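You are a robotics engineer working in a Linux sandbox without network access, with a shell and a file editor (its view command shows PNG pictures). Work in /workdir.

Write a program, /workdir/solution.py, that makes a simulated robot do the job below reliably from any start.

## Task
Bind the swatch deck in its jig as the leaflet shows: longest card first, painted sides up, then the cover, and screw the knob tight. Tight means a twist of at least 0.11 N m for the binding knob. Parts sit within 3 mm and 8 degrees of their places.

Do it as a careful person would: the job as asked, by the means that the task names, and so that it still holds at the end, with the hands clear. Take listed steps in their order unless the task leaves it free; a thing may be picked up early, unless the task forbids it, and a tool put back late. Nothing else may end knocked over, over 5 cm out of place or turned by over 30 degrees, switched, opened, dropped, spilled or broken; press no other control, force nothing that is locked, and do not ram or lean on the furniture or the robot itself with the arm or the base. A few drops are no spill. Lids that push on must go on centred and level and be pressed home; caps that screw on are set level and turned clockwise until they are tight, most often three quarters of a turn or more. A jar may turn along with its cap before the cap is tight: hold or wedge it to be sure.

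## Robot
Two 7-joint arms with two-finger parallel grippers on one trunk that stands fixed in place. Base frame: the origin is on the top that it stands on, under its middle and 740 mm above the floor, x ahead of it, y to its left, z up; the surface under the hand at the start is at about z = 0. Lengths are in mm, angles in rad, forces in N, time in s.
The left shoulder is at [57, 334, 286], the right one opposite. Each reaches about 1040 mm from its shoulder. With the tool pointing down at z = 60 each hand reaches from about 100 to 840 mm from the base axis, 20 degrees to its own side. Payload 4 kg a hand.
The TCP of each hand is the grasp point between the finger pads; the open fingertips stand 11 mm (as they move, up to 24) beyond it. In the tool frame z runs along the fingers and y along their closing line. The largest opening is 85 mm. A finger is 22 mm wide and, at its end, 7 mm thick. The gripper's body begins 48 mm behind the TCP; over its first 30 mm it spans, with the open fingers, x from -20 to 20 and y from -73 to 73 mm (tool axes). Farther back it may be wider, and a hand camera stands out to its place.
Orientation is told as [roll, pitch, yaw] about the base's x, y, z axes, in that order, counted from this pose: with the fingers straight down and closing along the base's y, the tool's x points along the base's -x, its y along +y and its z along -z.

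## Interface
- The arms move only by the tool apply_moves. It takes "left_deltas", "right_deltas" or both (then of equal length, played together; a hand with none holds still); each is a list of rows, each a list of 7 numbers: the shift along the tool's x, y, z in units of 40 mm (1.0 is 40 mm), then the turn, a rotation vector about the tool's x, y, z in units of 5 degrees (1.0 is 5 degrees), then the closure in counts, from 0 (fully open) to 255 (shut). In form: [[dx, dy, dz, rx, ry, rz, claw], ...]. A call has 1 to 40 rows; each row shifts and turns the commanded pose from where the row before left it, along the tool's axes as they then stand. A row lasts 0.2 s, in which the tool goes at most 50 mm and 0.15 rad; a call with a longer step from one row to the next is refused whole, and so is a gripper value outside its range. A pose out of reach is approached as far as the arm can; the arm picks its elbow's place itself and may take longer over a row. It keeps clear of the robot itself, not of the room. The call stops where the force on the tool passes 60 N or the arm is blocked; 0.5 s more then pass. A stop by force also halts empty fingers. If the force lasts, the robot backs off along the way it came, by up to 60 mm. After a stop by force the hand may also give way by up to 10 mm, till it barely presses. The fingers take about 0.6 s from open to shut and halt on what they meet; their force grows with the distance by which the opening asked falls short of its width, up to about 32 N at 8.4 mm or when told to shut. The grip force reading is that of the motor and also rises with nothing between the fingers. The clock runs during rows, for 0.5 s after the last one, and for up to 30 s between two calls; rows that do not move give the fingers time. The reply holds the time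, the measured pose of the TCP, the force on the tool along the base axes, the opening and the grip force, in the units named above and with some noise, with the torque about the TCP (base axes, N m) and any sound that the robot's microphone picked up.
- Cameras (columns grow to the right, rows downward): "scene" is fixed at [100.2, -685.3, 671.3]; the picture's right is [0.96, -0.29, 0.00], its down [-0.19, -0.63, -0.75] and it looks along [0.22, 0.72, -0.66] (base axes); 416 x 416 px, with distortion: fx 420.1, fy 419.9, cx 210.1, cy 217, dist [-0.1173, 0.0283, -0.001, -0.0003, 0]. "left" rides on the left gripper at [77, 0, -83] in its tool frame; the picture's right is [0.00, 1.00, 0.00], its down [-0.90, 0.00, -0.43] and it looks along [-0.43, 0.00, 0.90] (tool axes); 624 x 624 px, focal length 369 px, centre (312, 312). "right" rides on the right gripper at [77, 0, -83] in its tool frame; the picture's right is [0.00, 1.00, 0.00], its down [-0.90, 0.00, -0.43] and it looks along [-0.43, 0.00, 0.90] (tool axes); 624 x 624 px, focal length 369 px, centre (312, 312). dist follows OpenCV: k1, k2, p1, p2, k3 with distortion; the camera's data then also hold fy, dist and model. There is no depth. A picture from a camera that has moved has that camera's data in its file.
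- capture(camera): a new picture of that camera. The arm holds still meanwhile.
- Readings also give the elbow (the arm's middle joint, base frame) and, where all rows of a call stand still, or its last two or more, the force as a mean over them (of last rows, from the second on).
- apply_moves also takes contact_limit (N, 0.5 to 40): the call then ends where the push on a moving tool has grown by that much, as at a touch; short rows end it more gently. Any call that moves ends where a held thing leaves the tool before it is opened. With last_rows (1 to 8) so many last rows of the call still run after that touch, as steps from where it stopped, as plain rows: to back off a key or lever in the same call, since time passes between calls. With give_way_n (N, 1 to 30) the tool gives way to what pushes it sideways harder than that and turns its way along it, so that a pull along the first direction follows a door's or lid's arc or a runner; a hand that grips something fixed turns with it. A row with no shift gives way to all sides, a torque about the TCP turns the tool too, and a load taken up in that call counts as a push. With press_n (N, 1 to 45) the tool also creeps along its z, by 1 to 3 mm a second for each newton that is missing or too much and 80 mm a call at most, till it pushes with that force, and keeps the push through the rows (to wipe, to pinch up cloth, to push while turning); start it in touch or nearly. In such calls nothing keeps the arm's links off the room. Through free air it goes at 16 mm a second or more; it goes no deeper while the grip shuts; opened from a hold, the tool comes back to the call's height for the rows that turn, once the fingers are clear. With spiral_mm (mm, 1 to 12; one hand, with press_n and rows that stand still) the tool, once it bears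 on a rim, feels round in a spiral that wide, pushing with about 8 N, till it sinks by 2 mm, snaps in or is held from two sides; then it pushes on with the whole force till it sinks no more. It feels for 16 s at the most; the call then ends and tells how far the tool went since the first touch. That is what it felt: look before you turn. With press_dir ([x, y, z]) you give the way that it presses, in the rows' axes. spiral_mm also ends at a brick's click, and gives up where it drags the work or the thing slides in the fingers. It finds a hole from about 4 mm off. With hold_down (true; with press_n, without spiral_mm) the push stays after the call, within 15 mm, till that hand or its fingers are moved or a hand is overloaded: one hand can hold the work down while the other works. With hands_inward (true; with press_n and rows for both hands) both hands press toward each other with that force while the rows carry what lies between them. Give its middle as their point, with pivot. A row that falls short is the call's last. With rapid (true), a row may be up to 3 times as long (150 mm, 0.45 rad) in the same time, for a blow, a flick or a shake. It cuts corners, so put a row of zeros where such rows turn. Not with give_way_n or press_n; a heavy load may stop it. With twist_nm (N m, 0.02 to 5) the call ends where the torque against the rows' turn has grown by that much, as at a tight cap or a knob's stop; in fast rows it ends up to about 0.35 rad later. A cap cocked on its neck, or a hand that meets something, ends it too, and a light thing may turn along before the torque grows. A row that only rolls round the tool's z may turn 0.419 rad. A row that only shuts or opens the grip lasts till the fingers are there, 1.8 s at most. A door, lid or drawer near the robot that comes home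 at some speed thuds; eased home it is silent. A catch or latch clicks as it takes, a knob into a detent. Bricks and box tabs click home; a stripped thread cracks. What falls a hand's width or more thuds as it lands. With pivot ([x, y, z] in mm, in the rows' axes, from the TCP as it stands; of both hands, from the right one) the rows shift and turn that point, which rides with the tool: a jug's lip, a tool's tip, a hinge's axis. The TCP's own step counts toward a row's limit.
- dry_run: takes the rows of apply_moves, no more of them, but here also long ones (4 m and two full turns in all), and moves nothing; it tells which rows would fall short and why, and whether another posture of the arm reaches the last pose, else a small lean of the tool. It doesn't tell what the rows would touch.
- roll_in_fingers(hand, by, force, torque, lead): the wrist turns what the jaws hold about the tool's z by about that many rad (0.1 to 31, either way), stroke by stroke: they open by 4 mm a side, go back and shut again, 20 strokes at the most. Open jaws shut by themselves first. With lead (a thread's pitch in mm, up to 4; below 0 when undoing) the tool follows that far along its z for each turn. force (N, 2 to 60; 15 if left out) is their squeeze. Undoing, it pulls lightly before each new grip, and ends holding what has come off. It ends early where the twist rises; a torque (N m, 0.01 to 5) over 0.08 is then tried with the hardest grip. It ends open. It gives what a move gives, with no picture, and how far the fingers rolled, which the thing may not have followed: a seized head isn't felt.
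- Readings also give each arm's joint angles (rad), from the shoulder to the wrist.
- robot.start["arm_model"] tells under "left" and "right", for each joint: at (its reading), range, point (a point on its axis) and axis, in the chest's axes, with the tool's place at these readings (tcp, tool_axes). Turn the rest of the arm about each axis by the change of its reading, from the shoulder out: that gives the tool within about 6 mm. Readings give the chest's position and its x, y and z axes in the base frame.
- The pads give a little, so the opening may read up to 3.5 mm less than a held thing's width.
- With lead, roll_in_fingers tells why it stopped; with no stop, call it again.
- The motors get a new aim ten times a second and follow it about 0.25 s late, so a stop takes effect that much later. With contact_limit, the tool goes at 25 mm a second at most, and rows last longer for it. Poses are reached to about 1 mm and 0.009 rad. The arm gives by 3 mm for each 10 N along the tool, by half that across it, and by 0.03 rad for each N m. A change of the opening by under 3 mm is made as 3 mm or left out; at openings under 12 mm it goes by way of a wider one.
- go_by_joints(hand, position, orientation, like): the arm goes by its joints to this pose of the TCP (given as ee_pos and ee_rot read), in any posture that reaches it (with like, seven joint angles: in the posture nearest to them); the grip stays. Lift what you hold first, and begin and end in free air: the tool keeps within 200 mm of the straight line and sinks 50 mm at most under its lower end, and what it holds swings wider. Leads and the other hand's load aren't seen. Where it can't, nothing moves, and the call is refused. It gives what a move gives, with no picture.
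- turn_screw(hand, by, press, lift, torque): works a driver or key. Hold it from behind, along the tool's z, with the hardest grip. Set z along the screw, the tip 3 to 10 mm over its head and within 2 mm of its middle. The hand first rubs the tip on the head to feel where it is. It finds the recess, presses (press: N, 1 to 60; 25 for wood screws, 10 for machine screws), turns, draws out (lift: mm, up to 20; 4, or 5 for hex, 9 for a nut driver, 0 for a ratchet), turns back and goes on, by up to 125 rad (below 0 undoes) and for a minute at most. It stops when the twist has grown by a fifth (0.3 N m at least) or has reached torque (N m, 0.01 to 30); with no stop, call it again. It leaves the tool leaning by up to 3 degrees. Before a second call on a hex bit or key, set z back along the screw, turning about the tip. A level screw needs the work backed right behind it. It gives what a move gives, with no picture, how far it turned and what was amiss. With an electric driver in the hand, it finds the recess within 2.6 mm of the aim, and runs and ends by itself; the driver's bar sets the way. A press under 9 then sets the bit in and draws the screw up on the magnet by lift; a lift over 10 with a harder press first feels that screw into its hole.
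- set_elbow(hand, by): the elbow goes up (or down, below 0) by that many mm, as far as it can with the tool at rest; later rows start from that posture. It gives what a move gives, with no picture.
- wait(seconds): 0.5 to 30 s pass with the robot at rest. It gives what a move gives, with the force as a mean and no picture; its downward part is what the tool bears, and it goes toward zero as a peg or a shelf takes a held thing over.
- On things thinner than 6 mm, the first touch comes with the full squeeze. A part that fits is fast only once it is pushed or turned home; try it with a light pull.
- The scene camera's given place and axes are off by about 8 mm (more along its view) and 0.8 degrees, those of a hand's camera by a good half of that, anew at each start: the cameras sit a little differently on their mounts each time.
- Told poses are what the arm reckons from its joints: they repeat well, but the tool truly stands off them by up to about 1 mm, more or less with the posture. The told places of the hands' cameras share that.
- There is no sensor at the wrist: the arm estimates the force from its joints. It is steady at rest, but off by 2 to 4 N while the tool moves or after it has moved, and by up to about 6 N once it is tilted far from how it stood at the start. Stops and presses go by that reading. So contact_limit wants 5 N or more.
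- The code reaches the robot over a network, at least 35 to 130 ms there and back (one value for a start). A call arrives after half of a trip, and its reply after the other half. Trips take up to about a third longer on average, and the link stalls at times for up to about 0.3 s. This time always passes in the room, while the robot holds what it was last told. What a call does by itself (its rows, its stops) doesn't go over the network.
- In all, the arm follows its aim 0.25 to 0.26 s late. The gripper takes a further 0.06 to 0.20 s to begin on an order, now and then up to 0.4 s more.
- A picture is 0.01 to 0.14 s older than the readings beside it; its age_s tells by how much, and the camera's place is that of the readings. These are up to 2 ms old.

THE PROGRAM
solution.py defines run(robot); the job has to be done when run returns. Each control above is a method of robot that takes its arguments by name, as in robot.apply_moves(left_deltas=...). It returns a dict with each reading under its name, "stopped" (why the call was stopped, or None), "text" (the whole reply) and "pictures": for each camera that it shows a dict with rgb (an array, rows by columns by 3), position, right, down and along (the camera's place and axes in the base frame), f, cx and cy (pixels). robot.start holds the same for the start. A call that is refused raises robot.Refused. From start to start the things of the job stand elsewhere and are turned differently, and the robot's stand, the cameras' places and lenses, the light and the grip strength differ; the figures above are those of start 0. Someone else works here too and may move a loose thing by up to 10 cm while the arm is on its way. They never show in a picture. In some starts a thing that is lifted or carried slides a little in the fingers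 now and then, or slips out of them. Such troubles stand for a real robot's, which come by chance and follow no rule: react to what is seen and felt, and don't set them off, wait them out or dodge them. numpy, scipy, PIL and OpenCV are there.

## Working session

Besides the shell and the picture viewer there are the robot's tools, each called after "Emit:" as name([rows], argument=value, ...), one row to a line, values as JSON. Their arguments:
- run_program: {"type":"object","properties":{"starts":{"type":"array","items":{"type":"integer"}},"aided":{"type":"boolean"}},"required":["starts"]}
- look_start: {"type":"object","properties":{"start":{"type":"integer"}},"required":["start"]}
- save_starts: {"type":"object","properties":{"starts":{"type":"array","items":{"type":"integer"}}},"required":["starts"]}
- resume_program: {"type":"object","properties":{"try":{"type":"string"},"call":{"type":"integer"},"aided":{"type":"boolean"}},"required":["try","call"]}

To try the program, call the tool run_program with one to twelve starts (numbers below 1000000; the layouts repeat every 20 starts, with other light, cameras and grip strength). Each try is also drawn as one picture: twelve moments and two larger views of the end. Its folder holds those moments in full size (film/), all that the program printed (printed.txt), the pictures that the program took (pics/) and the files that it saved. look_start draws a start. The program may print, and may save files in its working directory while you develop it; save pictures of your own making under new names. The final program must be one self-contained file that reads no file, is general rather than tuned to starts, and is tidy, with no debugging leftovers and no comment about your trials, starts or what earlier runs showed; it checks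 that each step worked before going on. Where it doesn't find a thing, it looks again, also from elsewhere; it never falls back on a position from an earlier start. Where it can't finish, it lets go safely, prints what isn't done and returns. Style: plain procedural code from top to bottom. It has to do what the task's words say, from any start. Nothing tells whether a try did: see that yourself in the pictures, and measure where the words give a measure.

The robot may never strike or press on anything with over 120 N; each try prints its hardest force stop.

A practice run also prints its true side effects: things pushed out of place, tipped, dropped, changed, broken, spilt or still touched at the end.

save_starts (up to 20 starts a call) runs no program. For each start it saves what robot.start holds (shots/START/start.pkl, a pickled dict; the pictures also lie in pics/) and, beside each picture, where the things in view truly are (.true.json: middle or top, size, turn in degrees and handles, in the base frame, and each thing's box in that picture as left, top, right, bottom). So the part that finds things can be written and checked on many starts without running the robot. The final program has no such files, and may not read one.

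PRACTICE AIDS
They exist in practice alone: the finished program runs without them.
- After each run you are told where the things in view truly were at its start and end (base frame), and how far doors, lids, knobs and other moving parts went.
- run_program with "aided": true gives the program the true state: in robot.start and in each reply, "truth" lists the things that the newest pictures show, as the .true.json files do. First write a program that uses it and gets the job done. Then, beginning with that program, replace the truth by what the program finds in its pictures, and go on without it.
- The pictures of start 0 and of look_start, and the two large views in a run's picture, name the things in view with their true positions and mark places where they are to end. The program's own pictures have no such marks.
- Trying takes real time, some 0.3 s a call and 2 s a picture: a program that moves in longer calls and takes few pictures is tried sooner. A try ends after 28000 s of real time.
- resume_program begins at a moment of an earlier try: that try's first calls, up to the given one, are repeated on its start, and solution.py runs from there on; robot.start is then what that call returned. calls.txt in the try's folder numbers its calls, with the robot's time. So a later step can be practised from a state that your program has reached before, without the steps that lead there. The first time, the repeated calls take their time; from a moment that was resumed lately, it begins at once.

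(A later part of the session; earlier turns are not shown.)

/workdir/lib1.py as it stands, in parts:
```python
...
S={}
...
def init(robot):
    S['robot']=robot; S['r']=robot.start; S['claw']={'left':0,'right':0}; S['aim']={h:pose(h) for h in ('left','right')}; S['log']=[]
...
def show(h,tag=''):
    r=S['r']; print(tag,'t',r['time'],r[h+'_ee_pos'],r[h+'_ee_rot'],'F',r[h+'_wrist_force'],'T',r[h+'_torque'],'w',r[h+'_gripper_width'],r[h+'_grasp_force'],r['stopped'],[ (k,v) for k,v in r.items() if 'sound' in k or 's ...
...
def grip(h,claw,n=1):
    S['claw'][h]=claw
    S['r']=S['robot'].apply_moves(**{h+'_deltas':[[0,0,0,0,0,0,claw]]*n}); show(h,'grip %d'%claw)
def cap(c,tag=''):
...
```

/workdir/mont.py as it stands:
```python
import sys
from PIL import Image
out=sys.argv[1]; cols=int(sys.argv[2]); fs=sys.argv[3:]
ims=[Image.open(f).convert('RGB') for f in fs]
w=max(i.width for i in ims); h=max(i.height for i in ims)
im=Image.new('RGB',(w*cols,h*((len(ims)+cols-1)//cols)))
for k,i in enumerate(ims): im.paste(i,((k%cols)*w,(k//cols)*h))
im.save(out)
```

Emit:
run_program(starts=[1,2,3,14], aided=true)

```text
start 1: the program ran to its end; ended at 243 s after 241 calls; force stops 0; side effects: swatch knob is still touched; picture: runs/007_start1/film.png
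truly, at the start (base frame, mm): umber swatch card middle [304.0, 127.0, 15.0], turned -90.0 degrees; sienna swatch card middle [204.0, -107.0, 15.0], turned -90.0 degrees; sap swatch card middle [312.0, -239.0, 15.0], turned -90.0 degrees; leaf swatch card middle [316.0, 259.0, 15.0], turned -90.0 degrees; viridian swatch card middle [320.0, -41.0, 15.0], turned -90.0 degrees; cerulean swatch card middle [324.0, -173.0, 15.0], turned -90.0 degrees; ultramarine swatch card middle [184.0, 193.0, 15.0], turned -90.0 degrees; violet swatch card middle [332.0, 193.0, 15.0], turned -90.0 degrees; rose swatch card middle [176.0, -173.0, 15.0], turned -90.0 degrees; alizarin swatch card middle [172.0, -41.0, 15.0], turned -90.0 degrees; burnt orange swatch card middle [168.0, 259.0, 15.0], turned -90.0 degrees; lemon swatch card middle [352.0, -107.0, 15.0], turned -90.0 degrees; deck cover middle [157.0, 127.0, 16.0], turned -90.0 degrees; binding knob middle [346.0, 84.0, 15.0], turned 0.0 degrees; swatch leaflet middle [522.0, 19.0, 133.0], turned -90.0 degrees; deck back middle [248.0, 43.0, 37.0], turned -90.0 degrees
truly, at the end (base frame, mm): umber swatch card middle [252.0, 43.0, 23.0], turned -90.0 degrees; sienna swatch card middle [256.0, 43.0, 25.0], turned -90.0 degrees; sap swatch card middle [261.0, 43.0, 27.0], turned -90.0 degrees; leaf swatch card middle [265.0, 43.0, 29.0], turned -90.0 degrees; viridian swatch card middle [269.0, 43.0, 31.0], turned -90.0 degrees; cerulean swatch card middle [273.0, 43.0, 32.0], turned -90.0 degrees; ultramarine swatch card middle [277.0, 43.0, 34.0], turned -90.0 degrees; violet swatch card middle [281.0, 42.0, 36.0], turned -90.0 degrees; rose swatch card middle [285.0, 43.0, 38.0], turned -91.0 degrees; alizarin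 swatch card middle [289.0, 44.0, 40.0], turned -91.0 degrees; burnt orange swatch card middle [293.0, 43.0, 42.0], turned -90.0 degrees; gold swatch card middle [297.0, 43.0, 44.0], turned -90.0 degrees; lemon swatch card middle [301.0, 42.0, 46.0], turned -90.0 degrees; deck cover middle [306.0, 42.0, 50.0], turned -92.0 degrees; binding knob middle [325.0, 43.0, 63.0], turned -91.0 degrees; deck back middle [248.0, 43.0, 37.0], turned -90.0 degrees
[ 0.  0. -3.] t 225.6 [286.4, 43.4, 78.2] [0.0, 0.0, -0.003] F [-1.6, 1.7, -0.6] T [-0.08, -0.22, -0.19] w 36.0 42.4 None []
TRUE deck cover c [304.0, 43.0, 63.0] yaw -90.0 tilt 1 z [61.0, 65.0] in tool [-17.6  -0.3  15.2]
move [287.  43.  71.] err [-0.9 -0.1 -0.1] [ 0.  0. -3.] t 226.8 [286.1, 42.9, 70.9] [0.0, 0.0, -0.003] F [-2.5, 0.6, -0.4] T [0.02, -0.35, -0.14] w 36.0 42.6 None []
TRUE deck cover c [304.0, 43.0, 55.0] yaw -90.0 tilt 1 z [53.0, 57.0] in tool [-17.9   0.2  15.9]
grip 122 t 227.9 [286.3, 43.1, 71.9] [0.0, 0.0, -0.003] F [-1.6, 0.3, -0.8] T [0.08, -0.21, -0.18] w 44.4 0.1 None []
move [345.  43. 106.] err [-0.1 -0.2 -0.5] [ 0.  5. -3.] t 229.1 [344.9, 42.8, 105.5] [0.0, 0.005, -0.003] F [-1.3, 0.0, -1.4] T [0.12, 0.0, -0.12] w 44.4 0.2 None []
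TRUE deck cover c [304.0, 43.0, 50.0] yaw -90.0 tilt 2 z [47.0, 52.0] in tool [40.6  0.1 55.7]
move [346.  84.  96.] err [ 0.1  0.  -0.3] [-3.  4.  5.] t 232.6 [346.1, 84.0, 95.7] [0.004, 0.003, 1.576] F [-2.2, -1.0, -0.4] T [0.26, -0.19, -0.27] w 36.5 0.0 None []
move [346.  84.  51.] err [ 0.8 -0.4 -0.3] [ 0. -2.  3.] t 234.6 [346.8, 83.6, 50.7] [-0.002, 0.0, 1.574] F [-1.3, 0.0, -2.3] T [0.15, -0.1, -0.12] w 36.5 0.0 None []
move [346.  84.  36.] err [ 0.4 -1.2  0. ] [ 0. -2.  3.] t 235.9 [346.4, 82.8, 36.0] [-0.002, 0.0, 1.574] F [-1.0, 0.4, -1.3] T [0.09, 0.03, -0.05] w 36.5 0.0 None []
grip 230 t 237.0 [346.8, 83.9, 36.4] [-0.002, 0.0, 1.574] F [-1.3, 0.5, -0.7] T [0.07, 0.03, -0.1] w 22.0 42.3 None []
TRUE binding knob c [346.0, 84.0, 15.0] yaw -1.0 tilt 0 z [6.0, 23.0] in tool [-0.1  0.8 21.4]
move [325.  43.  89.] err [ 0.6 -0.2 -0.1] [-4. -4.  4.] t 240.8 [325.6, 42.8, 88.9] [-0.004, -0.004, 0.004] F [-2.4, 0.3, -0.4] T [0.09, -0.23, -0.03] w 22.0 42.1 None []
TRUE binding knob c [326.0, 43.0, 67.0] yaw -91.0 tilt 0 z [58.0, 76.0] in tool [-0.3  0.3 21.9]
move [325.  43.  78.] err [ 0.2 -0.1  7.3] [-2. -6.  2.] t 242.5 [325.2, 42.9, 85.3] [-0.002, -0.006, 0.002] F [-2.6, 1.3, 0.4] T [-0.11, -0.29, 0.01] w 22.0 43.0 stopped in row 5 (right hand): the force on the tool changed by as much as was asked; the commanded pose now lies on the row's line, as far along as the tool got []
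: [[1.0, 0.0, 0.0], [0.0, 1.0, 0.0], [0.0, 0.0, 1.0]]
stopped in row 5 (right hand): the force on the tool changed by as much as was asked; the commanded pose now lies on the row's line, as far along as the tool got
TRUE binding knob c [325.0, 43.0, 63.0] yaw -91.0 tilt 0 z [55.0, 72.0] in tool [ 0.3  0.1 22.3]
END

start 2: the program ran to its end; ended at 253 s after 238 calls; force stops 0; side effects: swatch knob is still touched; picture: runs/007_start2/film.png
truly, at the start (base frame, mm): umber swatch card middle [354.0, 127.0, 15.0], turned -90.0 degrees; sienna swatch card middle [254.0, -107.0, 15.0], turned -90.0 degrees; sap swatch card middle [362.0, -239.0, 15.0], turned -90.0 degrees; leaf swatch card middle [366.0, 259.0, 15.0], turned -90.0 degrees; viridian swatch card middle [370.0, -41.0, 15.0], turned -90.0 degrees; cerulean swatch card middle [374.0, -173.0, 15.0], turned -90.0 degrees; ultramarine swatch card middle [234.0, 193.0, 15.0], turned -90.0 degrees; violet swatch card middle [382.0, 193.0, 15.0], turned -90.0 degrees; rose swatch card middle [226.0, -173.0, 15.0], turned -90.0 degrees; alizarin swatch card middle [222.0, -41.0, 15.0], turned -90.0 degrees; burnt orange swatch card middle [218.0, 259.0, 15.0], turned -90.0 degrees; gold swatch card middle [214.0, -239.0, 15.0], turned -90.0 degrees; lemon swatch card middle [402.0, -107.0, 15.0], turned -90.0 degrees; deck cover middle [207.0, 127.0, 16.0], turned -90.0 degrees; binding knob middle [429.0, 43.0, 15.0], turned 90.0 degrees; swatch leaflet middle [574.0, 27.0, 133.0], turned -88.0 degrees
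truly, at the end (base frame, mm): umber swatch card middle [302.0, 43.0, 23.0], turned -90.0 degrees; sienna swatch card middle [306.0, 44.0, 25.0], turned -90.0 degrees; sap swatch card middle [310.0, 44.0, 27.0], turned -90.0 degrees; leaf swatch card middle [313.0, 44.0, 29.0], turned -90.0 degrees; viridian swatch card middle [318.0, 43.0, 31.0], turned -90.0 degrees; cerulean swatch card middle [321.0, 43.0, 32.0], turned -90.0 degrees; ultramarine swatch card middle [325.0, 43.0, 34.0], turned -90.0 degrees; violet swatch card middle [330.0, 43.0, 36.0], turned -90.0 degrees; rose swatch card middle [334.0, 43.0, 38.0], turned -90.0 degrees; alizarin swatch card middle [338.0, 43.0, 40.0], turned -90.0 degrees; burnt orange swatch card middle [342.0, 43.0, 42.0], turned -90.0 degrees; gold swatch card middle [346.0, 44.0, 44.0], turned -90.0 degrees; lemon swatch card middle [350.0, 43.0, 46.0], turned -90.0 degrees; deck cover middle [355.0, 43.0, 48.0], turned -90.0 degrees; binding knob middle [375.0, 43.0, 63.0], turned 90.0 degrees; deck back middle [298.0, 43.0, 37.0], turned -90.0 degrees
  43.  78.] err [ 0.4  0.2 -0.3] [ 2.  2. -0.] t 241.2 [337.4, 43.2, 77.7] [0.002, 0.002, 0.0] F [1.3, 0.7, -1.6] T [-0.16, 0.26, 0.0] w 35.9 41.1 None []
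TRUE deck cover c [354.0, 43.0, 61.0] yaw -90.0 tilt 1 z [59.0, 63.0] in tool [-16.6  -0.2  16.7]
move [337.  43.  71.] err [-0.5 -0.1  0. ] [2. 0. 2.] t 242.4 [336.5, 42.9, 71.0] [0.002, 0.0, 0.002] F [1.4, 1.1, -0.2] T [-0.16, 0.17, 0.13] w 35.9 40.7 None []
TRUE deck cover c [354.0, 43.0, 55.0] yaw -90.0 tilt 1 z [53.0, 56.0] in tool [-17.5   0.   16. ]
grip 122 t 243.4 [336.9, 42.9, 71.1] [0.002, 0.0, 0.002] F [1.4, 1.1, -0.2] T [-0.16, 0.16, 0.13] w 44.5 0.1 None []
move [395.  43. 106.] err [0.2 0.  0.3] [2. 5. 2.] t 244.6 [395.2, 43.0, 106.3] [0.002, 0.005, 0.002] F [1.3, 3.2, -1.3] T [-0.52, 0.19, 0.09] w 44.5 0.1 None []
TRUE deck cover c [355.0, 43.0, 48.0] yaw -90.0 tilt 0 z [47.0, 50.0] in tool [39.9 -0.  58.5]
move [429.  43.  96.] err [ 0.9 -0.6 -0.1] [ 2.  2. -0.] t 245.6 [429.9, 42.4, 95.9] [0.002, 0.002, 0.0] F [-0.1, 3.6, -1.7] T [-0.4, -0.06, 0.1] w 36.5 0.0 None []
move [429.  43.  51.] err [ 0.4 -0.1  0.6] [ 0. -5.  0.] t 247.0 [429.4, 42.9, 51.6] [0.0, -0.005, 0.0] F [1.0, 1.7, -1.5] T [-0.28, 0.12, -0.03] w 36.5 0.1 None []
move [429.  43.  36.] err [0.4 0.6 0.7] [ 0. -3.  2.] t 248.6 [429.4, 43.6, 36.7] [0.0, -0.003, 0.002] F [-0.6, 2.1, -1.8] T [-0.4, -0.11, 0.16] w 36.5 0.0 None []
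grip 230 t 249.6 [429.5, 43.7, 36.7] [0.0, -0.003, 0.002] F [-0.5, 2.2, -1.8] T [-0.37, -0.14, 0.18] w 22.0 40.4 None []
TRUE binding knob c [429.0, 44.0, 15.0] yaw 90.0 tilt 0 z [6.0, 23.0] in tool [ 0.6  0.3 21.7]
move [375.  43.  89.] err [ 0.2  0.2 -0.3] [ 0. -3.  0.] t 251.3 [375.2, 43.2, 88.7] [0.0, -0.003, 0.0] F [-0.7, 1.1, -0.1] T [-0.1, -0.03, 0.13] w 22.0 40.5 None []
TRUE binding knob c [375.0, 43.0, 67.0] yaw 90.0 tilt 0 z [58.0, 75.0] in tool [ 0.3 -0.2 21.7]
move [375.  43.  78.] err [ 0.3 -0.1  7.3] [ 0. -3.  2.] t 253.2 [375.3, 42.9, 85.3] [0.0, -0.003, 0.002] F [-1.3, 1.8, 0.4] T [-0.29, -0.2, 0.13] w 22.0 40.6 stopped in row 5 (right hand): the force on the tool changed by as much as was asked; the commanded pose now lies on the row's line, as far along as the tool got []
: [[1.0, 0.0, 0.0], [0.0, 1.0, 0.0], [0.0, 0.0, 1.0]]
stopped in row 5 (right hand): the force on the tool changed by as much as was asked; the commanded pose now lies on the row's line, as far along as the tool got
TRUE binding knob c [375.0, 43.0, 63.0] yaw 90.0 tilt 0 z [55.0, 72.0] in tool [ 0.4  0.1 22.3]
END

start 3: the program ran to its end; ended at 262 s after 242 calls; force stops 0; side effects: swatch knob is still touched; picture: runs/007_start3/film.png
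truly, at the start (base frame, mm): umber swatch card middle [354.0, -23.0, 15.0], turned -90.0 degrees; sienna swatch card middle [254.0, -257.0, 15.0], turned -90.0 degrees; sap swatch card middle [362.0, -389.0, 15.0], turned -90.0 degrees; leaf swatch card middle [366.0, 109.0, 15.0], turned -90.0 degrees; viridian swatch card middle [370.0, -191.0, 15.0], turned -90.0 degrees; cerulean swatch card middle [374.0, -323.0, 15.0], turned -90.0 degrees; ultramarine swatch card middle [234.0, 43.0, 15.0], turned -90.0 degrees; violet swatch card middle [382.0, 43.0, 15.0], turned -90.0 degrees; rose swatch card middle [226.0, -323.0, 15.0], turned -90.0 degrees; alizarin swatch card middle [222.0, -191.0, 15.0], turned -90.0 degrees; burnt orange swatch card middle [218.0, 109.0, 15.0], turned -90.0 degrees; gold swatch card middle [214.0, -389.0, 15.0], turned -90.0 degrees; lemon swatch card middle [402.0, -257.0, 15.0], turned -90.0 degrees; deck cover middle [207.0, -23.0, 16.0], turned -90.0 degrees; binding knob middle [434.0, -128.0, 15.0], turned -142.0 degrees; swatch leaflet middle [576.0, -175.0, 133.0], turned -90.0 degrees
truly, at the end (base frame, mm): umber swatch card middle [303.0, -107.0, 23.0], turned -90.0 degrees; sienna swatch card middle [307.0, -107.0, 25.0], turned -90.0 degrees; sap swatch card middle [311.0, -108.0, 27.0], turned -89.0 degrees; leaf swatch card middle [315.0, -107.0, 29.0], turned -90.0 degrees; viridian swatch card middle [319.0, -107.0, 31.0], turned -90.0 degrees; cerulean swatch card middle [323.0, -107.0, 32.0], turned -90.0 degrees; ultramarine swatch card middle [327.0, -107.0, 34.0], turned -90.0 degrees; violet swatch card middle [331.0, -107.0, 36.0], turned -90.0 degrees; rose swatch card middle [335.0, -107.0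, 38.0], turned -90.0 degrees; alizarin swatch card middle [339.0, -107.0, 40.0], turned -90.0 degrees; burnt orange swatch card middle [343.0, -107.0, 42.0], turned -90.0 degrees; gold swatch card middle [347.0, -107.0, 44.0], turned -90.0 degrees; lemon swatch card middle [351.0, -107.0, 46.0], turned -90.0 degrees; deck cover middle [356.0, -107.0, 49.0], turned -90.0 degrees; binding knob middle [376.0, -107.0, 63.0], turned -140.0 degrees; deck back middle [299.0, -107.0, 37.0], turned -90.0 degrees
106.6, 78.1] [0.0, -0.004, 0.002] F [0.1, 1.8, 2.7] T [-0.19, -0.09, 0.19] w 36.1 42.9 None []
TRUE deck cover c [355.0, -106.0, 62.0] yaw -90.0 tilt 2 z [60.0, 64.0] in tool [-18.    0.6  16.2]
move [ 337. -107.   71.] err [-0.2  0.5  0.2] [ 0. -4.  2.] t 249.9 [336.8, -106.5, 71.2] [0.0, -0.004, 0.002] F [-1.0, 1.8, 3.2] T [-0.28, -0.11, -0.02] w 36.1 42.9 None []
TRUE deck cover c [355.0, -107.0, 55.0] yaw -90.0 tilt 1 z [53.0, 57.0] in tool [-18.1  -0.5  16.3]
grip 122 t 251.0 [336.8, -106.4, 71.3] [0.0, -0.004, 0.002] F [-0.9, 1.8, 3.3] T [-0.25, -0.12, 0.0] w 44.5 0.1 None []
move [ 395. -107.  106.] err [ 0.1  0.  -0.2] [2. 0. 0.] t 252.2 [395.1, -107.0, 105.8] [0.002, 0.0, 0.0] F [-0.3, 0.5, 0.4] T [-0.1, -0.22, 0.07] w 44.5 0.0 None []
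TRUE deck cover c [355.0, -106.0, 48.0] yaw -90.0 tilt 0 z [47.0, 50.0] in tool [40.1  0.9 57.8]
move [ 434. -128.   96.] err [ 0.6 -0.3  0.1] [ 0. -1.  0.] t 253.5 [434.6, -128.3, 96.1] [0.0, -0.001, 0.0] F [-0.7, 0.2, 2.8] T [0.2, -0.11, -0.11] w 36.4 0.1 None []
move [ 434. -128.   51.] err [-0.5  0.1  0.3] [ 0. -1.  2.] t 255.1 [433.5, -127.9, 51.3] [0.0, -0.001, 0.002] F [-0.7, -1.0, 0.3] T [0.28, -0.18, -0.09] w 36.4 0.1 None []
move [ 434. -128.   36.] err [-0.4 -0.3 -0.3] [ 0. -1.  2.] t 256.5 [433.6, -128.3, 35.7] [0.0, -0.001, 0.002] F [0.8, 0.9, 0.5] T [-0.2, 0.03, 0.03] w 36.4 0.0 None []
grip 230 t 257.7 [433.6, -128.3, 35.8] [0.0, -0.001, 0.002] F [0.6, 0.2, 0.9] T [-0.15, -0.02, -0.02] w 21.6 42.7 None []
TRUE binding knob c [434.0, -128.0, 15.0] yaw -142.0 tilt 0 z [6.0, 23.0] in tool [-0.4  0.3 20.8]
move [ 375. -107.   89.] err [ 0.4 -0.1  0. ] [ 0. -1.  2.] t 260.3 [375.4, -107.1, 89.0] [0.0, -0.001, 0.002] F [1.6, -0.5, 3.0] T [0.04, 0.28, -0.03] w 21.6 42.9 None []
TRUE binding knob c [376.0, -107.0, 68.0] yaw -142.0 tilt 0 z [59.0, 76.0] in tool [-0.6  0.1 21. ]
move [ 375. -107.   78.] err [0.7 0.1 6.8] [ 0. -3.  1.] t 262.2 [375.7, -106.9, 84.8] [0.0, -0.003, 0.001] F [0.9, -1.4, 3.4] T [0.27, 0.2, 0.05] w 21.6 42.9 stopped in row 5 (right hand): the force on the tool changed by as much as was asked; the commanded pose now lies on the row's line, as far along as the tool got []
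: [[1.0, 0.0, 0.0], [0.0, 1.0, 0.0], [0.0, 0.0, 1.0]]
stopped in row 5 (right hand): the force on the tool changed by as much as was asked; the commanded pose now lies on the row's line, as far along as the tool got
TRUE binding knob c [376.0, -107.0, 63.0] yaw -140.0 tilt 0 z [55.0, 72.0] in tool [-0.2 -0.1 21.8]
END

start 14: the program ran to its end; ended at 251 s after 240 calls; force stops 0; side effects: swatch knob is still touched; picture: runs/007_start14/film.png
truly, at the start (base frame, mm): umber swatch card middle [354.0, 27.0, 15.0], turned -90.0 degrees; sienna swatch card middle [254.0, -207.0, 15.0], turned -90.0 degrees; sap swatch card middle [362.0, -339.0, 15.0], turned -90.0 degrees; leaf swatch card middle [366.0, 159.0, 15.0], turned -90.0 degrees; viridian swatch card middle [370.0, -141.0, 15.0], turned -90.0 degrees; cerulean swatch card middle [374.0, -273.0, 15.0], turned -90.0 degrees; ultramarine swatch card middle [234.0, 93.0, 15.0], turned -90.0 degrees; violet swatch card middle [382.0, 93.0, 15.0], turned -90.0 degrees; rose swatch card middle [226.0, -273.0, 15.0], turned -90.0 degrees; alizarin swatch card middle [222.0, -141.0, 15.0], turned -90.0 degrees; burnt orange swatch card middle [218.0, 159.0, 15.0], turned -90.0 degrees; gold swatch card middle [214.0, -339.0, 15.0], turned -90.0 degrees; lemon swatch card middle [402.0, -207.0, 15.0], turned -90.0 degrees; deck cover middle [207.0, 27.0, 16.0], turned -90.0 degrees; binding knob middle [418.0, -27.0, 15.0], turned 36.0 degrees; blue t-shirt middle [283.0, 325.0, 24.0], its own corners (two of the hem, then the upper outer ends) [[291.0, 295.0, 1.0], [303.0, 317.0, 1.0], [260.0, 374.0, 1.0], [364.0, 309.0, 7.0]], the middle of its top edge [223.0, 324.0, 10.0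], 23% lying open
truly, at the end (base frame, mm): umber swatch card middle [302.0, -57.0, 23.0], turned -90.0 degrees; sienna swatch card middle [306.0, -57.0, 25.0], turned -90.0 degrees; sap swatch card middle [311.0, -57.0, 27.0], turned -90.0 degrees; leaf swatch card middle [315.0, -57.0, 29.0], turned -90.0 degrees; viridian swatch card middle [318.0, -57.0, 31.0], turned -90.0 degrees; cerulean swatch card middle [323.0, -57.0, 32.0], turned -90.0 degrees; ultramarine swatch card middle [326.0, -57.0, 34.0], turned -90.0 degrees; violet swatch card middle [330.0, -57.0, 36.0], turned -90.0 degrees; rose swatch card middle [333.0, -57.0, 38.0], turned -90.0 degrees; alizarin swatch card middle [338.0, -57.0, 40.0], turned -90.0 degrees; burnt orange swatch card middle [342.0, -57.0, 42.0], turned -90.0 degrees; gold swatch card middle [346.0, -57.0, 44.0], turned -89.0 degrees; lemon swatch card middle [349.0, -57.0, 46.0], turned -90.0 degrees; deck cover middle [355.0, -57.0, 48.0], turned -90.0 degrees; binding knob middle [375.0, -57.0, 63.0], turned 36.0 degrees; deck back middle [298.0, -57.0, 37.0], turned -90.0 degrees
 in tool [-17.6   0.2  15.5]
move [337. -57.  78.] err [-1.  -0.5  0. ] [-2.  0.  0.] t 238.5 [336.0, -57.5, 78.0] [-0.002, 0.0, 0.0] F [2.7, 0.6, 0.4] T [-0.05, 0.4, 0.0] w 35.9 24.7 None []
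TRUE deck cover c [354.0, -58.0, 62.0] yaw -90.0 tilt 2 z [60.0, 64.0] in tool [-18.   -0.5  16. ]
move [337. -57.  71.] err [0.2 0.3 0.1] [-2.  0.  0.] t 239.7 [337.2, -56.7, 71.1] [-0.002, 0.0, 0.0] F [2.3, 0.4, 0.9] T [-0.14, 0.36, 0.03] w 35.9 25.4 None []
TRUE deck cover c [355.0, -57.0, 55.0] yaw -90.0 tilt 2 z [53.0, 57.0] in tool [-17.8  -0.3  16.1]
grip 122 t 240.7 [337.2, -56.7, 71.2] [-0.002, 0.0, 0.0] F [2.3, 0.5, 1.0] T [-0.15, 0.35, 0.03] w 44.7 0.1 None []
move [395. -57. 106.] err [ 0.1 -0.4  0.2] [0. 5. 0.] t 241.9 [395.1, -57.4, 106.2] [0.0, 0.005, 0.0] F [0.2, 1.4, 0.2] T [-0.06, -0.12, -0.07] w 44.7 0.0 None []
TRUE deck cover c [355.0, -57.0, 48.0] yaw -90.0 tilt 0 z [47.0, 50.0] in tool [39.8  0.4 58.4]
move [418. -27.  96.] err [ 0.3 -0.2  0.6] [2. 0. 0.] t 243.3 [418.3, -27.2, 96.6] [0.002, 0.0, 0.0] F [1.2, 0.6, -0.6] T [-0.18, 0.07, 0.0] w 35.6 0.1 None []
move [418. -27.  51.] err [-0.2  0.4 -0.3] [0. 0. 0.] t 244.7 [417.8, -26.6, 50.7] [0.0, 0.0, 0.0] F [1.5, 1.2, 0.6] T [-0.18, 0.35, 0.09] w 35.6 0.1 None []
move [418. -27.  36.] err [0.3 0.4 0.2] [2. 0. 0.] t 246.2 [418.3, -26.6, 36.2] [0.002, 0.0, 0.0] F [1.0, 0.6, 0.6] T [-0.12, 0.15, 0.08] w 35.6 0.0 None []
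grip 230 t 247.2 [418.3, -26.6, 36.1] [0.002, 0.0, 0.0] F [1.7, 0.6, 0.0] T [-0.13, 0.21, 0.04] w 22.1 24.8 None []
TRUE binding knob c [418.0, -27.0, 15.0] yaw 36.0 tilt 0 z [6.0, 23.0] in tool [ 0.3 -0.4 21.1]
move [375. -57.  89.] err [0.5 0.2 0.5] [2. 0. 0.] t 249.0 [375.5, -56.8, 89.5] [0.002, 0.0, 0.0] F [1.2, 0.8, -0.4] T [-0.14, 0.14, 0.04] w 22.1 24.8 None []
TRUE binding knob c [375.0, -57.0, 68.0] yaw 36.0 tilt 0 z [59.0, 76.0] in tool [ 0.5 -0.2 21.5]
move [375. -57.  78.] err [0.3 0.3 7. ] [0. 0. 0.] t 250.8 [375.3, -56.7, 85.0] [0.0, 0.0, 0.0] F [1.4, 0.9, 0.4] T [-0.18, 0.18, 0.09] w 22.1 25.0 stopped in row 5 (right hand): the force on the tool changed by as much as was asked; the commanded pose now lies on the row's line, as far along as the tool got []
: [[1.0, 0.0, 0.0], [0.0, 1.0, 0.0], [0.0, 0.0, 1.0]]
stopped in row 5 (right hand): the force on the tool changed by as much as was asked; the commanded pose now lies on the row's line, as far along as the tool got
TRUE binding knob c [375.0, -57.0, 63.0] yaw 36.0 tilt 0 z [55.0, 72.0] in tool [ 0.3 -0.3 22. ]
END
```

```bash
cd /workdir; cat > slides.py <<'E'
import sys,re,numpy as np
for d in sys.argv[1:]:
    cur=None; seq=[]; out=[]
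    for l in open(d+'/printed.txt'):
        m=re.search(r'TRUE (.*?) c \[(.*?)\] yaw (\S+) tilt (\S+) z \[(.*?)\] in tool \[(.*?)\]',l)
        if 'MOVED' in l or 'LOST' in l or 'stopped in' in l and 'move' in l: out.append('   '+l.strip()[:60]+l.strip()[-150:])
        if not m: continue
        if m[1]!=cur:
            if cur: out.append('%-12s'%cur[:12]+' '.join(seq))
            cur=m[1]; seq=[]
        v=np.array(m[6].split(),float)
        if v[2]<50: seq.append('(%.1f %.1f t%s)'%(v[0],v[2],m[4]))
    out.append('%-12s'%cur[:12]+' '.join(seq))
    print(d); print('\n'.join(out))
E
python3 slides.py runs/007_start1 runs/007_start3; tail -5 runs/007_start14/calls.txt
cat lib1.py > solution.py; cat >> solution.py <<'E'
def run(robot):
    init(robot); h='right'; S['claw'][h]=230
    show(h)
    def tr():
        t={t['name']:t for t in S['r']['truth']}; print([(n[:6],t[n]['centre'],t[n]['yaw'],t[n]['tilt']) for n in ('binding knob','deck cover','deck back') if n in t])
    for k in range(8):
        S['r']=robot.roll_in_fingers(hand=h,by=6.28,force=25,torque=0.15,lead=0.8); show(h); print(S['r']['text'].split('chest axes')[-1][60:]); tr()
        if k==0: print({k:v for k,v in S['r'].items() if not k.startswith('left') and k not in('truth','text')})
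        cap(h)
E
```

```text
runs/007_start1
umber swatch(-0.2 16.8 t2) (0.1 16.1 t2) (0.2 16.0 t2) (-0.4 16.0 t2) (-0.5 16.0 t2)
sienna swatc(0.1 16.7 t2) (-0.1 16.4 t2) (0.2 16.9 t3) (-0.4 15.9 t2) (0.0 16.1 t2)
sap swatch c(-0.4 17.1 t0) (-0.3 17.0 t0) (-0.7 17.4 t0) (0.1 17.4 t0) (-0.6 17.0 t0)
leaf swatch (0.2 17.6 t1) (-0.2 17.5 t1) (0.4 17.5 t0) (0.3 17.4 t1) (0.3 17.0 t1)
   move [268.  43.  53.] err [ 1.   0.9 12.4] [-0. -4. -3.] t 9 6 (right hand): the force on the tool changed by as much as was asked; the commanded pose now lies on the row's line, as far along as the tool got []
viridian swa(-0.5 16.7 t0) (-0.1 16.2 t0) (-1.2 16.2 t0) (-1.1 17.0 t0) (-0.9 16.4 t2)
cerulean swa(-0.2 17.0 t1) (-0.2 16.7 t1) (0.2 16.4 t1) (-0.5 17.1 t0) (0.3 17.0 t1)
ultramarine (0.0 16.6 t2) (0.3 16.1 t2) (-0.1 16.2 t2) (-0.0 16.4 t2) (0.2 16.2 t2)
violet swatc(0.1 16.6 t1) (-0.0 16.8 t1) (0.4 16.2 t1) (0.2 16.8 t1) (0.6 16.0 t1)
rose swatch (0.7 19.4 t2) (0.2 19.5 t2) (0.4 18.8 t2) (0.9 18.9 t2) (0.9 18.7 t2)
alizarin swa(-0.9 16.7 t1) (-0.7 16.2 t1) (-1.3 16.6 t1) (-0.4 21.2 t0) (-0.7 21.0 t0)
burnt orange(-5.3 18.7 t1) (-5.5 19.0 t1) (-5.4 18.9 t1) (-4.9 19.1 t1) (-4.6 18.2 t1)
gold swatch (-5.7 18.5 t0) (-6.0 18.4 t1) (-5.8 18.5 t1) (-5.5 18.6 t1) (-5.9 18.0 t7)
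lemon swatch(-12.7 16.7 t1) (-12.4 16.6 t1) (-13.0 16.1 t1) (-13.0 16.2 t2) (-12.7 16.5 t2)
deck cover  (-17.9 15.2 t1) (-17.8 15.1 t1) (-17.3 15.6 t1) (-17.6 15.2 t1) (-17.9 15.9 t1)
   move [325.  43.  78.] err [ 0.2 -0.1  7.3] [-2. -6.  2.] t 2 5 (right hand): the force on the tool changed by as much as was asked; the commanded pose now lies on the row's line, as far along as the tool got []
binding knob(-0.1 21.4 t0) (-0.3 21.9 t0) (0.3 22.3 t0)
runs/007_start3
umber swatch(-0.2 17.4 t1) (-0.6 17.3 t1) (-0.1 17.0 t1) (-0.1 17.1 t1) (0.0 16.8 t1)
sienna swatc(1.2 19.2 t1) (0.8 19.3 t1) (0.9 19.0 t1) (1.1 18.7 t1) (0.9 18.9 t1)
sap swatch c(-0.2 17.1 t0) (-0.5 17.3 t0) (-0.3 16.4 t0) (-0.5 16.5 t0) (-0.9 17.3 t1)
leaf swatch (-0.1 17.2 t0) (0.1 17.4 t0) (-0.4 17.5 t0) (-0.3 17.2 t0) (0.0 17.6 t0)
viridian swa(0.3 16.7 t1) (-0.2 16.3 t1) (0.5 16.1 t1) (0.2 17.3 t1) (0.2 16.6 t1)
cerulean swa(0.2 17.1 t2) (0.1 16.6 t2) (-0.3 16.2 t2) (0.0 16.7 t2) (0.1 16.4 t2)
ultramarine (0.3 17.0 t0) (0.1 16.5 t0) (0.1 16.5 t0) (0.2 16.5 t0) (0.8 16.6 t0)
violet swatc(0.4 17.4 t0) (0.4 17.7 t0) (-0.1 16.8 t0) (0.5 17.5 t0) (0.4 17.7 t0)
rose swatch (1.0 19.4 t0) (1.2 19.3 t0) (1.5 19.9 t0) (1.7 19.4 t0) (0.5 19.2 t0)
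alizarin swa(-0.5 19.3 t1) (-0.5 19.2 t1) (-0.3 18.5 t1) (-0.2 19.4 t1) (-0.1 19.1 t1)
burnt orange(-5.2 17.2 t1) (-5.2 17.0 t1) (-5.2 17.3 t1) (-5.2 17.2 t1) (-4.9 16.8 t1)
gold swatch (-8.3 18.7 t2) (-8.4 18.0 t2) (-8.3 17.6 t2) (-7.7 18.4 t2) (-7.5 17.8 t2)
lemon swatch(-12.8 17.2 t2) (-13.1 17.3 t2) (-12.6 16.5 t2) (-12.7 17.1 t2) (-13.3 17.1 t2)
deck cover  (-18.0 16.2 t1) (-18.7 16.4 t2) (-18.4 16.5 t1) (-18.0 16.2 t2) (-18.1 16.3 t1)
   move [ 375. -107.   78.] err [0.7 0.1 6.8] [ 0. -3.  1.] t 2 5 (right hand): the force on the tool changed by as much as was asked; the commanded pose now lies on the row's line, as far along as the tool got []
binding knob(-0.4 20.8 t0) (-0.6 21.0 t0) (-0.2 21.8 t0)
236 247.3 s capture
237 249.0 s apply_moves
238 249.1 s capture
239 250.8 s apply_moves
240 250.9 s capture
```

Emit:
resume_program(try="007_start14", call=240, aided=true)

```text
start 14: the program ran to its end; ended at 442 s after 16 calls; force stops 0; side effects: none; picture: runs/008_start14/film.png
truly, at the start (base frame, mm): umber swatch card middle [354.0, 27.0, 15.0], turned -90.0 degrees; sienna swatch card middle [254.0, -207.0, 15.0], turned -90.0 degrees; sap swatch card middle [362.0, -339.0, 15.0], turned -90.0 degrees; leaf swatch card middle [366.0, 159.0, 15.0], turned -90.0 degrees; viridian swatch card middle [370.0, -141.0, 15.0], turned -90.0 degrees; cerulean swatch card middle [374.0, -273.0, 15.0], turned -90.0 degrees; ultramarine swatch card middle [234.0, 93.0, 15.0], turned -90.0 degrees; violet swatch card middle [382.0, 93.0, 15.0], turned -90.0 degrees; rose swatch card middle [226.0, -273.0, 15.0], turned -90.0 degrees; alizarin swatch card middle [222.0, -141.0, 15.0], turned -90.0 degrees; burnt orange swatch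 card middle [218.0, 159.0, 15.0], turned -90.0 degrees; gold swatch card middle [214.0, -339.0, 15.0], turned -90.0 degrees; lemon swatch card middle [402.0, -207.0, 15.0], turned -90.0 degrees; deck cover middle [207.0, 27.0, 16.0], turned -90.0 degrees; binding knob middle [418.0, -27.0, 15.0], turned 36.0 degrees; blue t-shirt middle [283.0, 325.0, 24.0], its own corners (two of the hem, then the upper outer ends) [[291.0, 295.0, 1.0], [303.0, 317.0, 1.0], [260.0, 374.0, 1.0], [364.0, 309.0, 7.0]], the middle of its top edge [223.0, 324.0, 10.0], 23% lying open
truly, at the end (base frame, mm): umber swatch card middle [301.0, -57.0, 23.0], turned -90.0 degrees; sienna swatch card middle [306.0, -57.0, 25.0], turned -90.0 degrees; sap swatch card middle [310.0, -57.0, 27.0], turned -90.0 degrees; leaf swatch card middle [314.0, -58.0, 29.0], turned -90.0 degrees; viridian swatch card middle [318.0, -57.0, 31.0], turned -90.0 degrees; cerulean swatch card middle [322.0, -57.0, 33.0], turned -90.0 degrees; ultramarine swatch card middle [325.0, -57.0, 35.0], turned -90.0 degrees; violet swatch card middle [329.0, -57.0, 37.0], turned -90.0 degrees; rose swatch card middle [333.0, -57.0, 39.0], turned -90.0 degrees; alizarin swatch card middle [338.0, -57.0, 41.0], turned -90.0 degrees; burnt orange swatch card middle [342.0, -57.0, 43.0], turned -90.0 degrees; gold swatch card middle [345.0, -57.0, 45.0], turned -89.0 degrees; lemon swatch card middle [349.0, -57.0, 47.0], turned -90.0 degrees; deck cover middle [354.0, -57.0, 49.0], turned -90.0 degrees; binding knob middle [375.0, -57.0, 59.0], turned -94.0 degrees; deck back middle [298.0, -57.0, 37.0], turned -90.0 degrees
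0, 'right_joint angles': [0.628, 0.565, -0.117, 1.92, 0.101, 0.66, -0.805], 'right_elbow': [244.9, -202.2, 641.8], 'chest position': [0.1, 0.1, 285.9], 'chest axes': [[1.0, 0.0, 0.0], [0.0, 1.0, 0.0], [0.0, 0.0, 1.0]], 'fingers rolled': 6.283, 'strokes': 3, 'pictures': {}}
 t 305.8 [375.7, -57.5, 84.5] [-0.003, 0.005, -3.142] F [1.6, 0.5, -0.7] T [-0.09, 0.22, 0.04] w 32.5 0.1 None []
s rolled: 6.283
strokes: 4
[('bindin', [375.0, -58.0, 62.0], 36.0, 0), ('deck c', [354.0, -57.0, 48.0], -92.0, 0), ('deck b', [298.0, -55.0, 37.0], -92.0, 0)]
 t 328.8 [376.5, -57.1, 83.7] [0.003, 0.002, 0.004] F [2.4, 0.1, -0.5] T [0.04, 0.41, 0.19] w 32.5 0.2 None []
s rolled: 6.283
strokes: 3
[('bindin', [375.0, -57.0, 61.0], 37.0, 0), ('deck c', [355.0, -57.0, 49.0], -91.0, 0), ('deck b', [298.0, -56.0, 37.0], -91.0, 0)]
 t 360.4 [376.1, -56.4, 82.6] [0.0, -0.002, 0.007] F [2.5, 0.2, -0.9] T [-0.01, 0.42, 0.07] w 32.5 0.0 None []
s rolled: 6.283
strokes: 3
[('bindin', [375.0, -57.0, 60.0], 37.0, 0), ('deck c', [355.0, -57.0, 49.0], -92.0, 0), ('deck b', [298.0, -54.0, 37.0], -92.0, 0)]
 t 391.7 [374.8, -57.3, 81.7] [-0.003, -0.002, 0.007] F [3.1, 2.1, -1.2] T [-0.41, 0.42, 0.03] w 32.5 0.0 None []
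s rolled: 6.283
strokes: 3
[('bindin', [375.0, -58.0, 59.0], 39.0, 0), ('deck c', [354.0, -57.0, 49.0], -92.0, 0), ('deck b', [298.0, -55.0, 37.0], -92.0, 0)]
 t 417.5 [375.3, -57.5, 81.3] [-0.004, 0.002, 1.977] F [3.5, 0.8, -0.9] T [-0.06, 0.54, 0.12] w 32.5 0.0 the twist at the wrist rose to the torque asked for []
s rolled: 1.676
strokes: 3
stopped: the twist at the wrist rose to the torque asked for
[('bindin', [375.0, -57.0, 59.0], -81.0, 0), ('deck c', [354.0, -57.0, 49.0], -91.0, 0), ('deck b', [298.0, -56.0, 37.0], -91.0, 0)]
 t 429.5 [375.2, -57.1, 81.1] [-0.003, 0.0, 1.867] F [1.4, 0.9, -0.2] T [-0.23, 0.21, 0.07] w 32.5 0.0 the twist at the wrist rose to the torque asked for []
s rolled: 0.035
strokes: 2
stopped: the twist at the wrist rose to the torque asked for
[('bindin', [375.0, -57.0, 59.0], -87.0, 0), ('deck c', [354.0, -57.0, 49.0], -91.0, 0), ('deck b', [298.0, -56.0, 37.0], -91.0, 0)]
 t 441.3 [375.2, -56.7, 81.0] [-0.005, 0.0, 1.737] F [2.1, 1.5, -0.8] T [-0.17, 0.21, -0.06] w 32.5 0.0 the twist at the wrist rose to the torque asked for []
s rolled: 0.035
strokes: 2
stopped: the twist at the wrist rose to the torque asked for
[('bindin', [375.0, -57.0, 59.0], -94.0, 0), ('deck c', [354.0, -57.0, 49.0], -90.0, 0), ('deck b', [298.0, -57.0, 37.0], -90.0, 0)]
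```

```bash
cd /workdir; head -8 runs/008_start14/printed.txt | cut -c1-300; P=runs/008_start14/pics; F=($(ls $P/*right.png)); Q=($(ls runs/007_start14/pics/*right.png)); R=($(ls runs/007_start1/pics/*right.png)); python3 mont.py m.png 3 ${Q[-4]} ${Q[-2]} ${F[-1]} ${R[1]} ${R[8]} ${R[9]}; echo ${F[-1]} ${R[1]} ${R[8]} ${R[9]}
```

```text
 t 250.9 [375.4, -56.6, 85.0] [0.0, 0.0, 0.0] F [1.3, 0.8, 0.5] T [-0.16, 0.17, 0.09] w 22.1 24.9 None []
 t 273.3 [374.8, -56.7, 84.6] [-0.004, 0.002, -3.14] F [3.3, 0.3, -0.9] T [-0.06, 0.47, -0.03] w 32.5 0.0 None []
s rolled: 6.283
strokes: 3
[('bindin', [375.0, -57.0, 62.0], 36.0, 0), ('deck c', [355.0, -56.0, 48.0], -91.0, 0), ('deck b', [298.0, -55.0, 37.0], -92.0, 0)]
{'stopped': None, 'time': 273.3, 'right_ee_pos': [374.8, -56.7, 84.6], 'right_ee_rot': [-0.004, 0.002, -3.14], 'right_wrist_force': [3.3, 0.3, -0.9], 'right_mean force': [2.99, 0.46, -0.82], 'right_torque': [-0.06, 0.47, -0.03], 'right_gripper_width': 32.5, 'right_grasp_force': 0.0, 'right_joint ang
 t 305.8 [375.7, -57.5, 84.5] [-0.003, 0.005, -3.142] F [1.6, 0.5, -0.7] T [-0.09, 0.22, 0.04] w 32.5 0.1 None []
s rolled: 6.283
runs/008_start14/pics/297_right.png runs/007_start1/pics/006_right.png runs/007_start1/pics/024_right.png runs/007_start1/pics/031_right.png
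```

View /workdir/m.png

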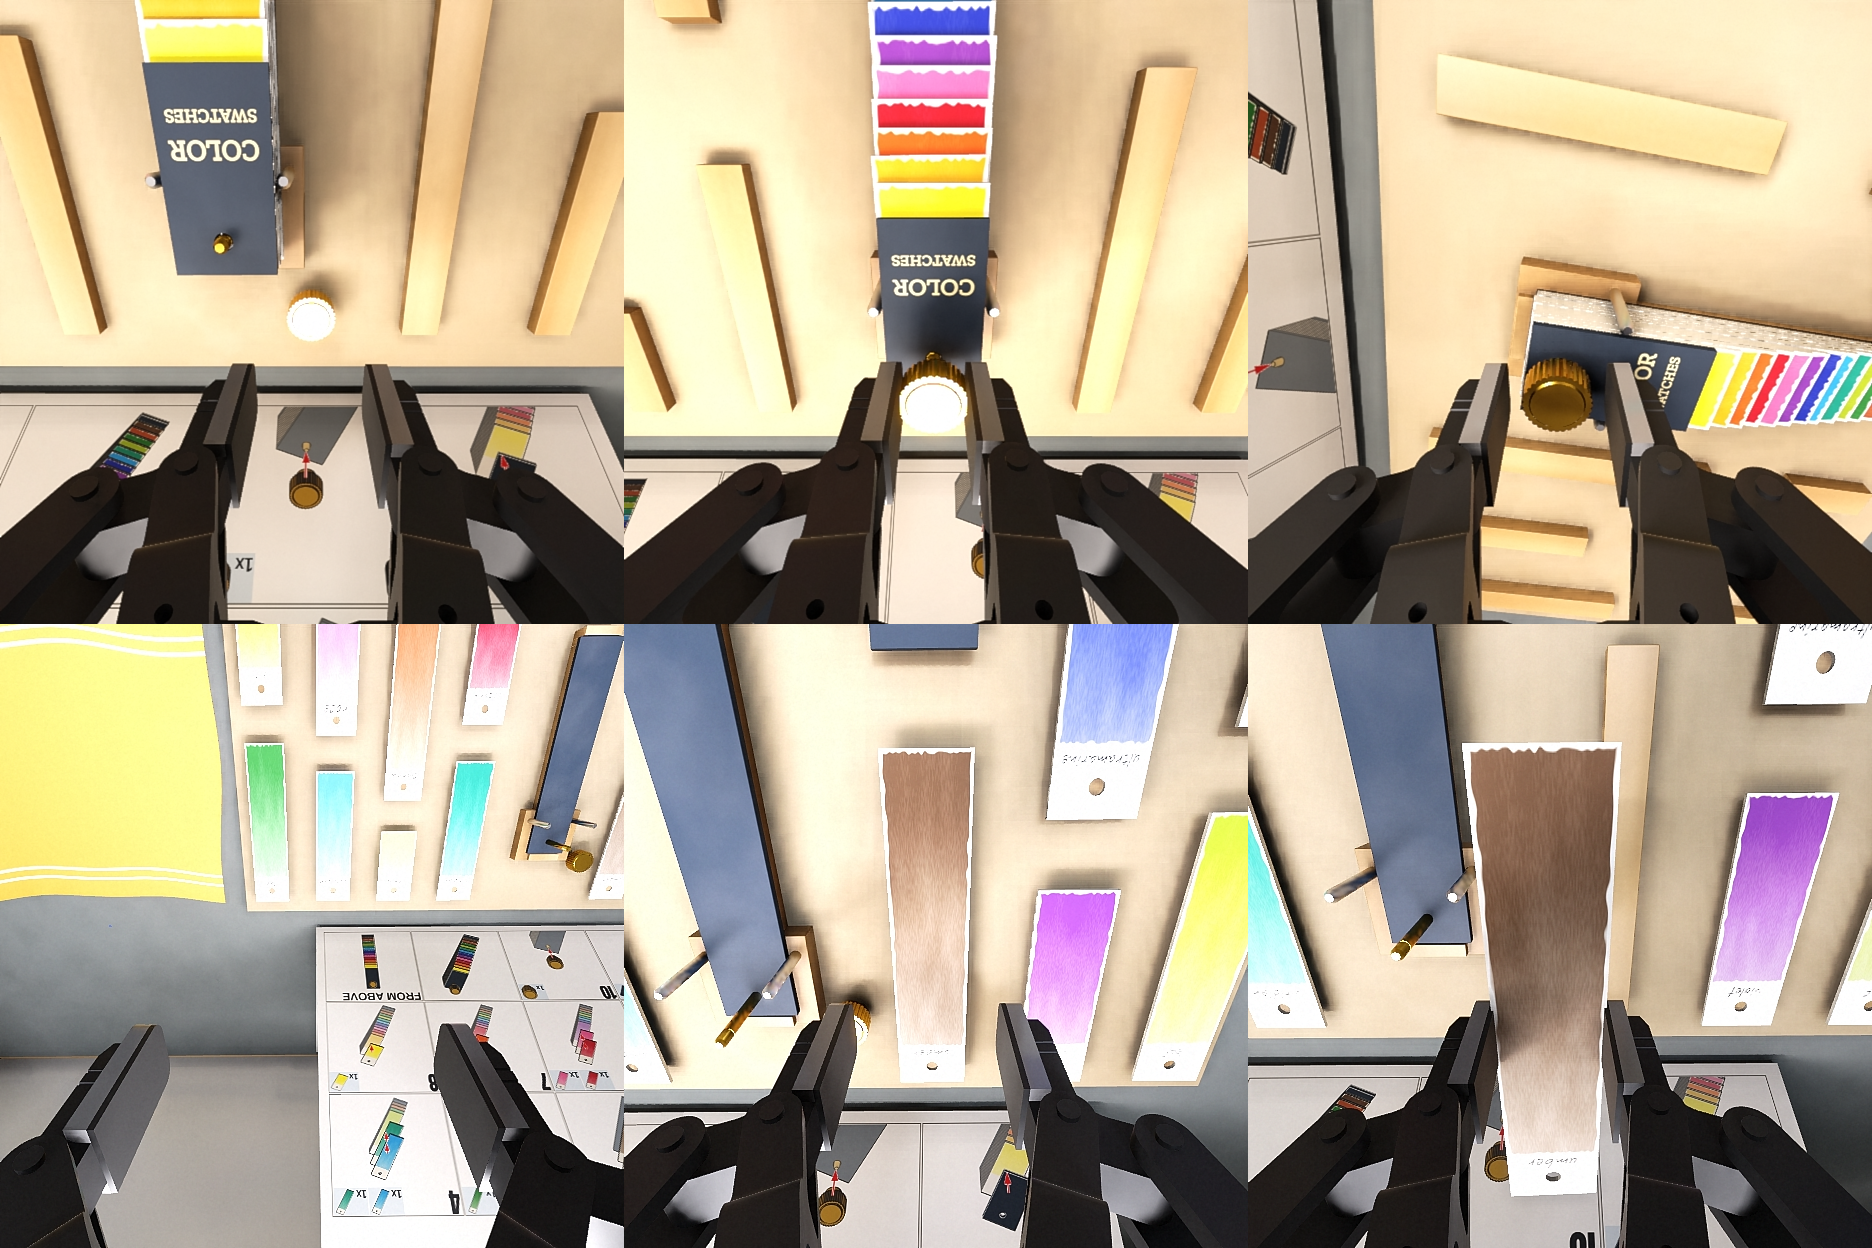

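```bash
cd /workdir; cat lib1.py > solution.py; cat >> solution.py <<'E'
def run(robot):
    init(robot); h='right'; S['claw'][h]=158
    def tr():
        r=S['r']; t={t['name']:t for t in r['truth']}
        print('yaw %.1f'%np.degrees(r[h+'_ee_rot'][2]),'Tz',r[h+'_torque'][2],'Fz',r[h+'_wrist_force'][2],[(n[:6],t[n]['centre'],t[n]['yaw']) for n in ('binding knob','deck cover','umber swatch card','deck back') if n in t],r['text'].split('0.0, 1.0]]')[-1].strip()[:150])
    grip(h,255); tr()
    for k in range(75):
        S['r']=robot.apply_moves(right_deltas=[[0,0,0.8/90/40,0,0,0.8,255]]); tr()
    grip(h,150); print('\n'*0,'.'*1500)
E
cat runs/008_start14/calls.txt | tail -18 | head -12
```

```text
239 250.8 s apply_moves
240 250.9 s capture
241 273.3 s roll_in_fingers
242 273.4 s capture
243 305.8 s roll_in_fingers
244 305.9 s capture
245 328.8 s roll_in_fingers
246 329.0 s capture
247 360.4 s roll_in_fingers
248 360.6 s capture
249 391.7 s roll_in_fingers
250 391.8 s capture
```

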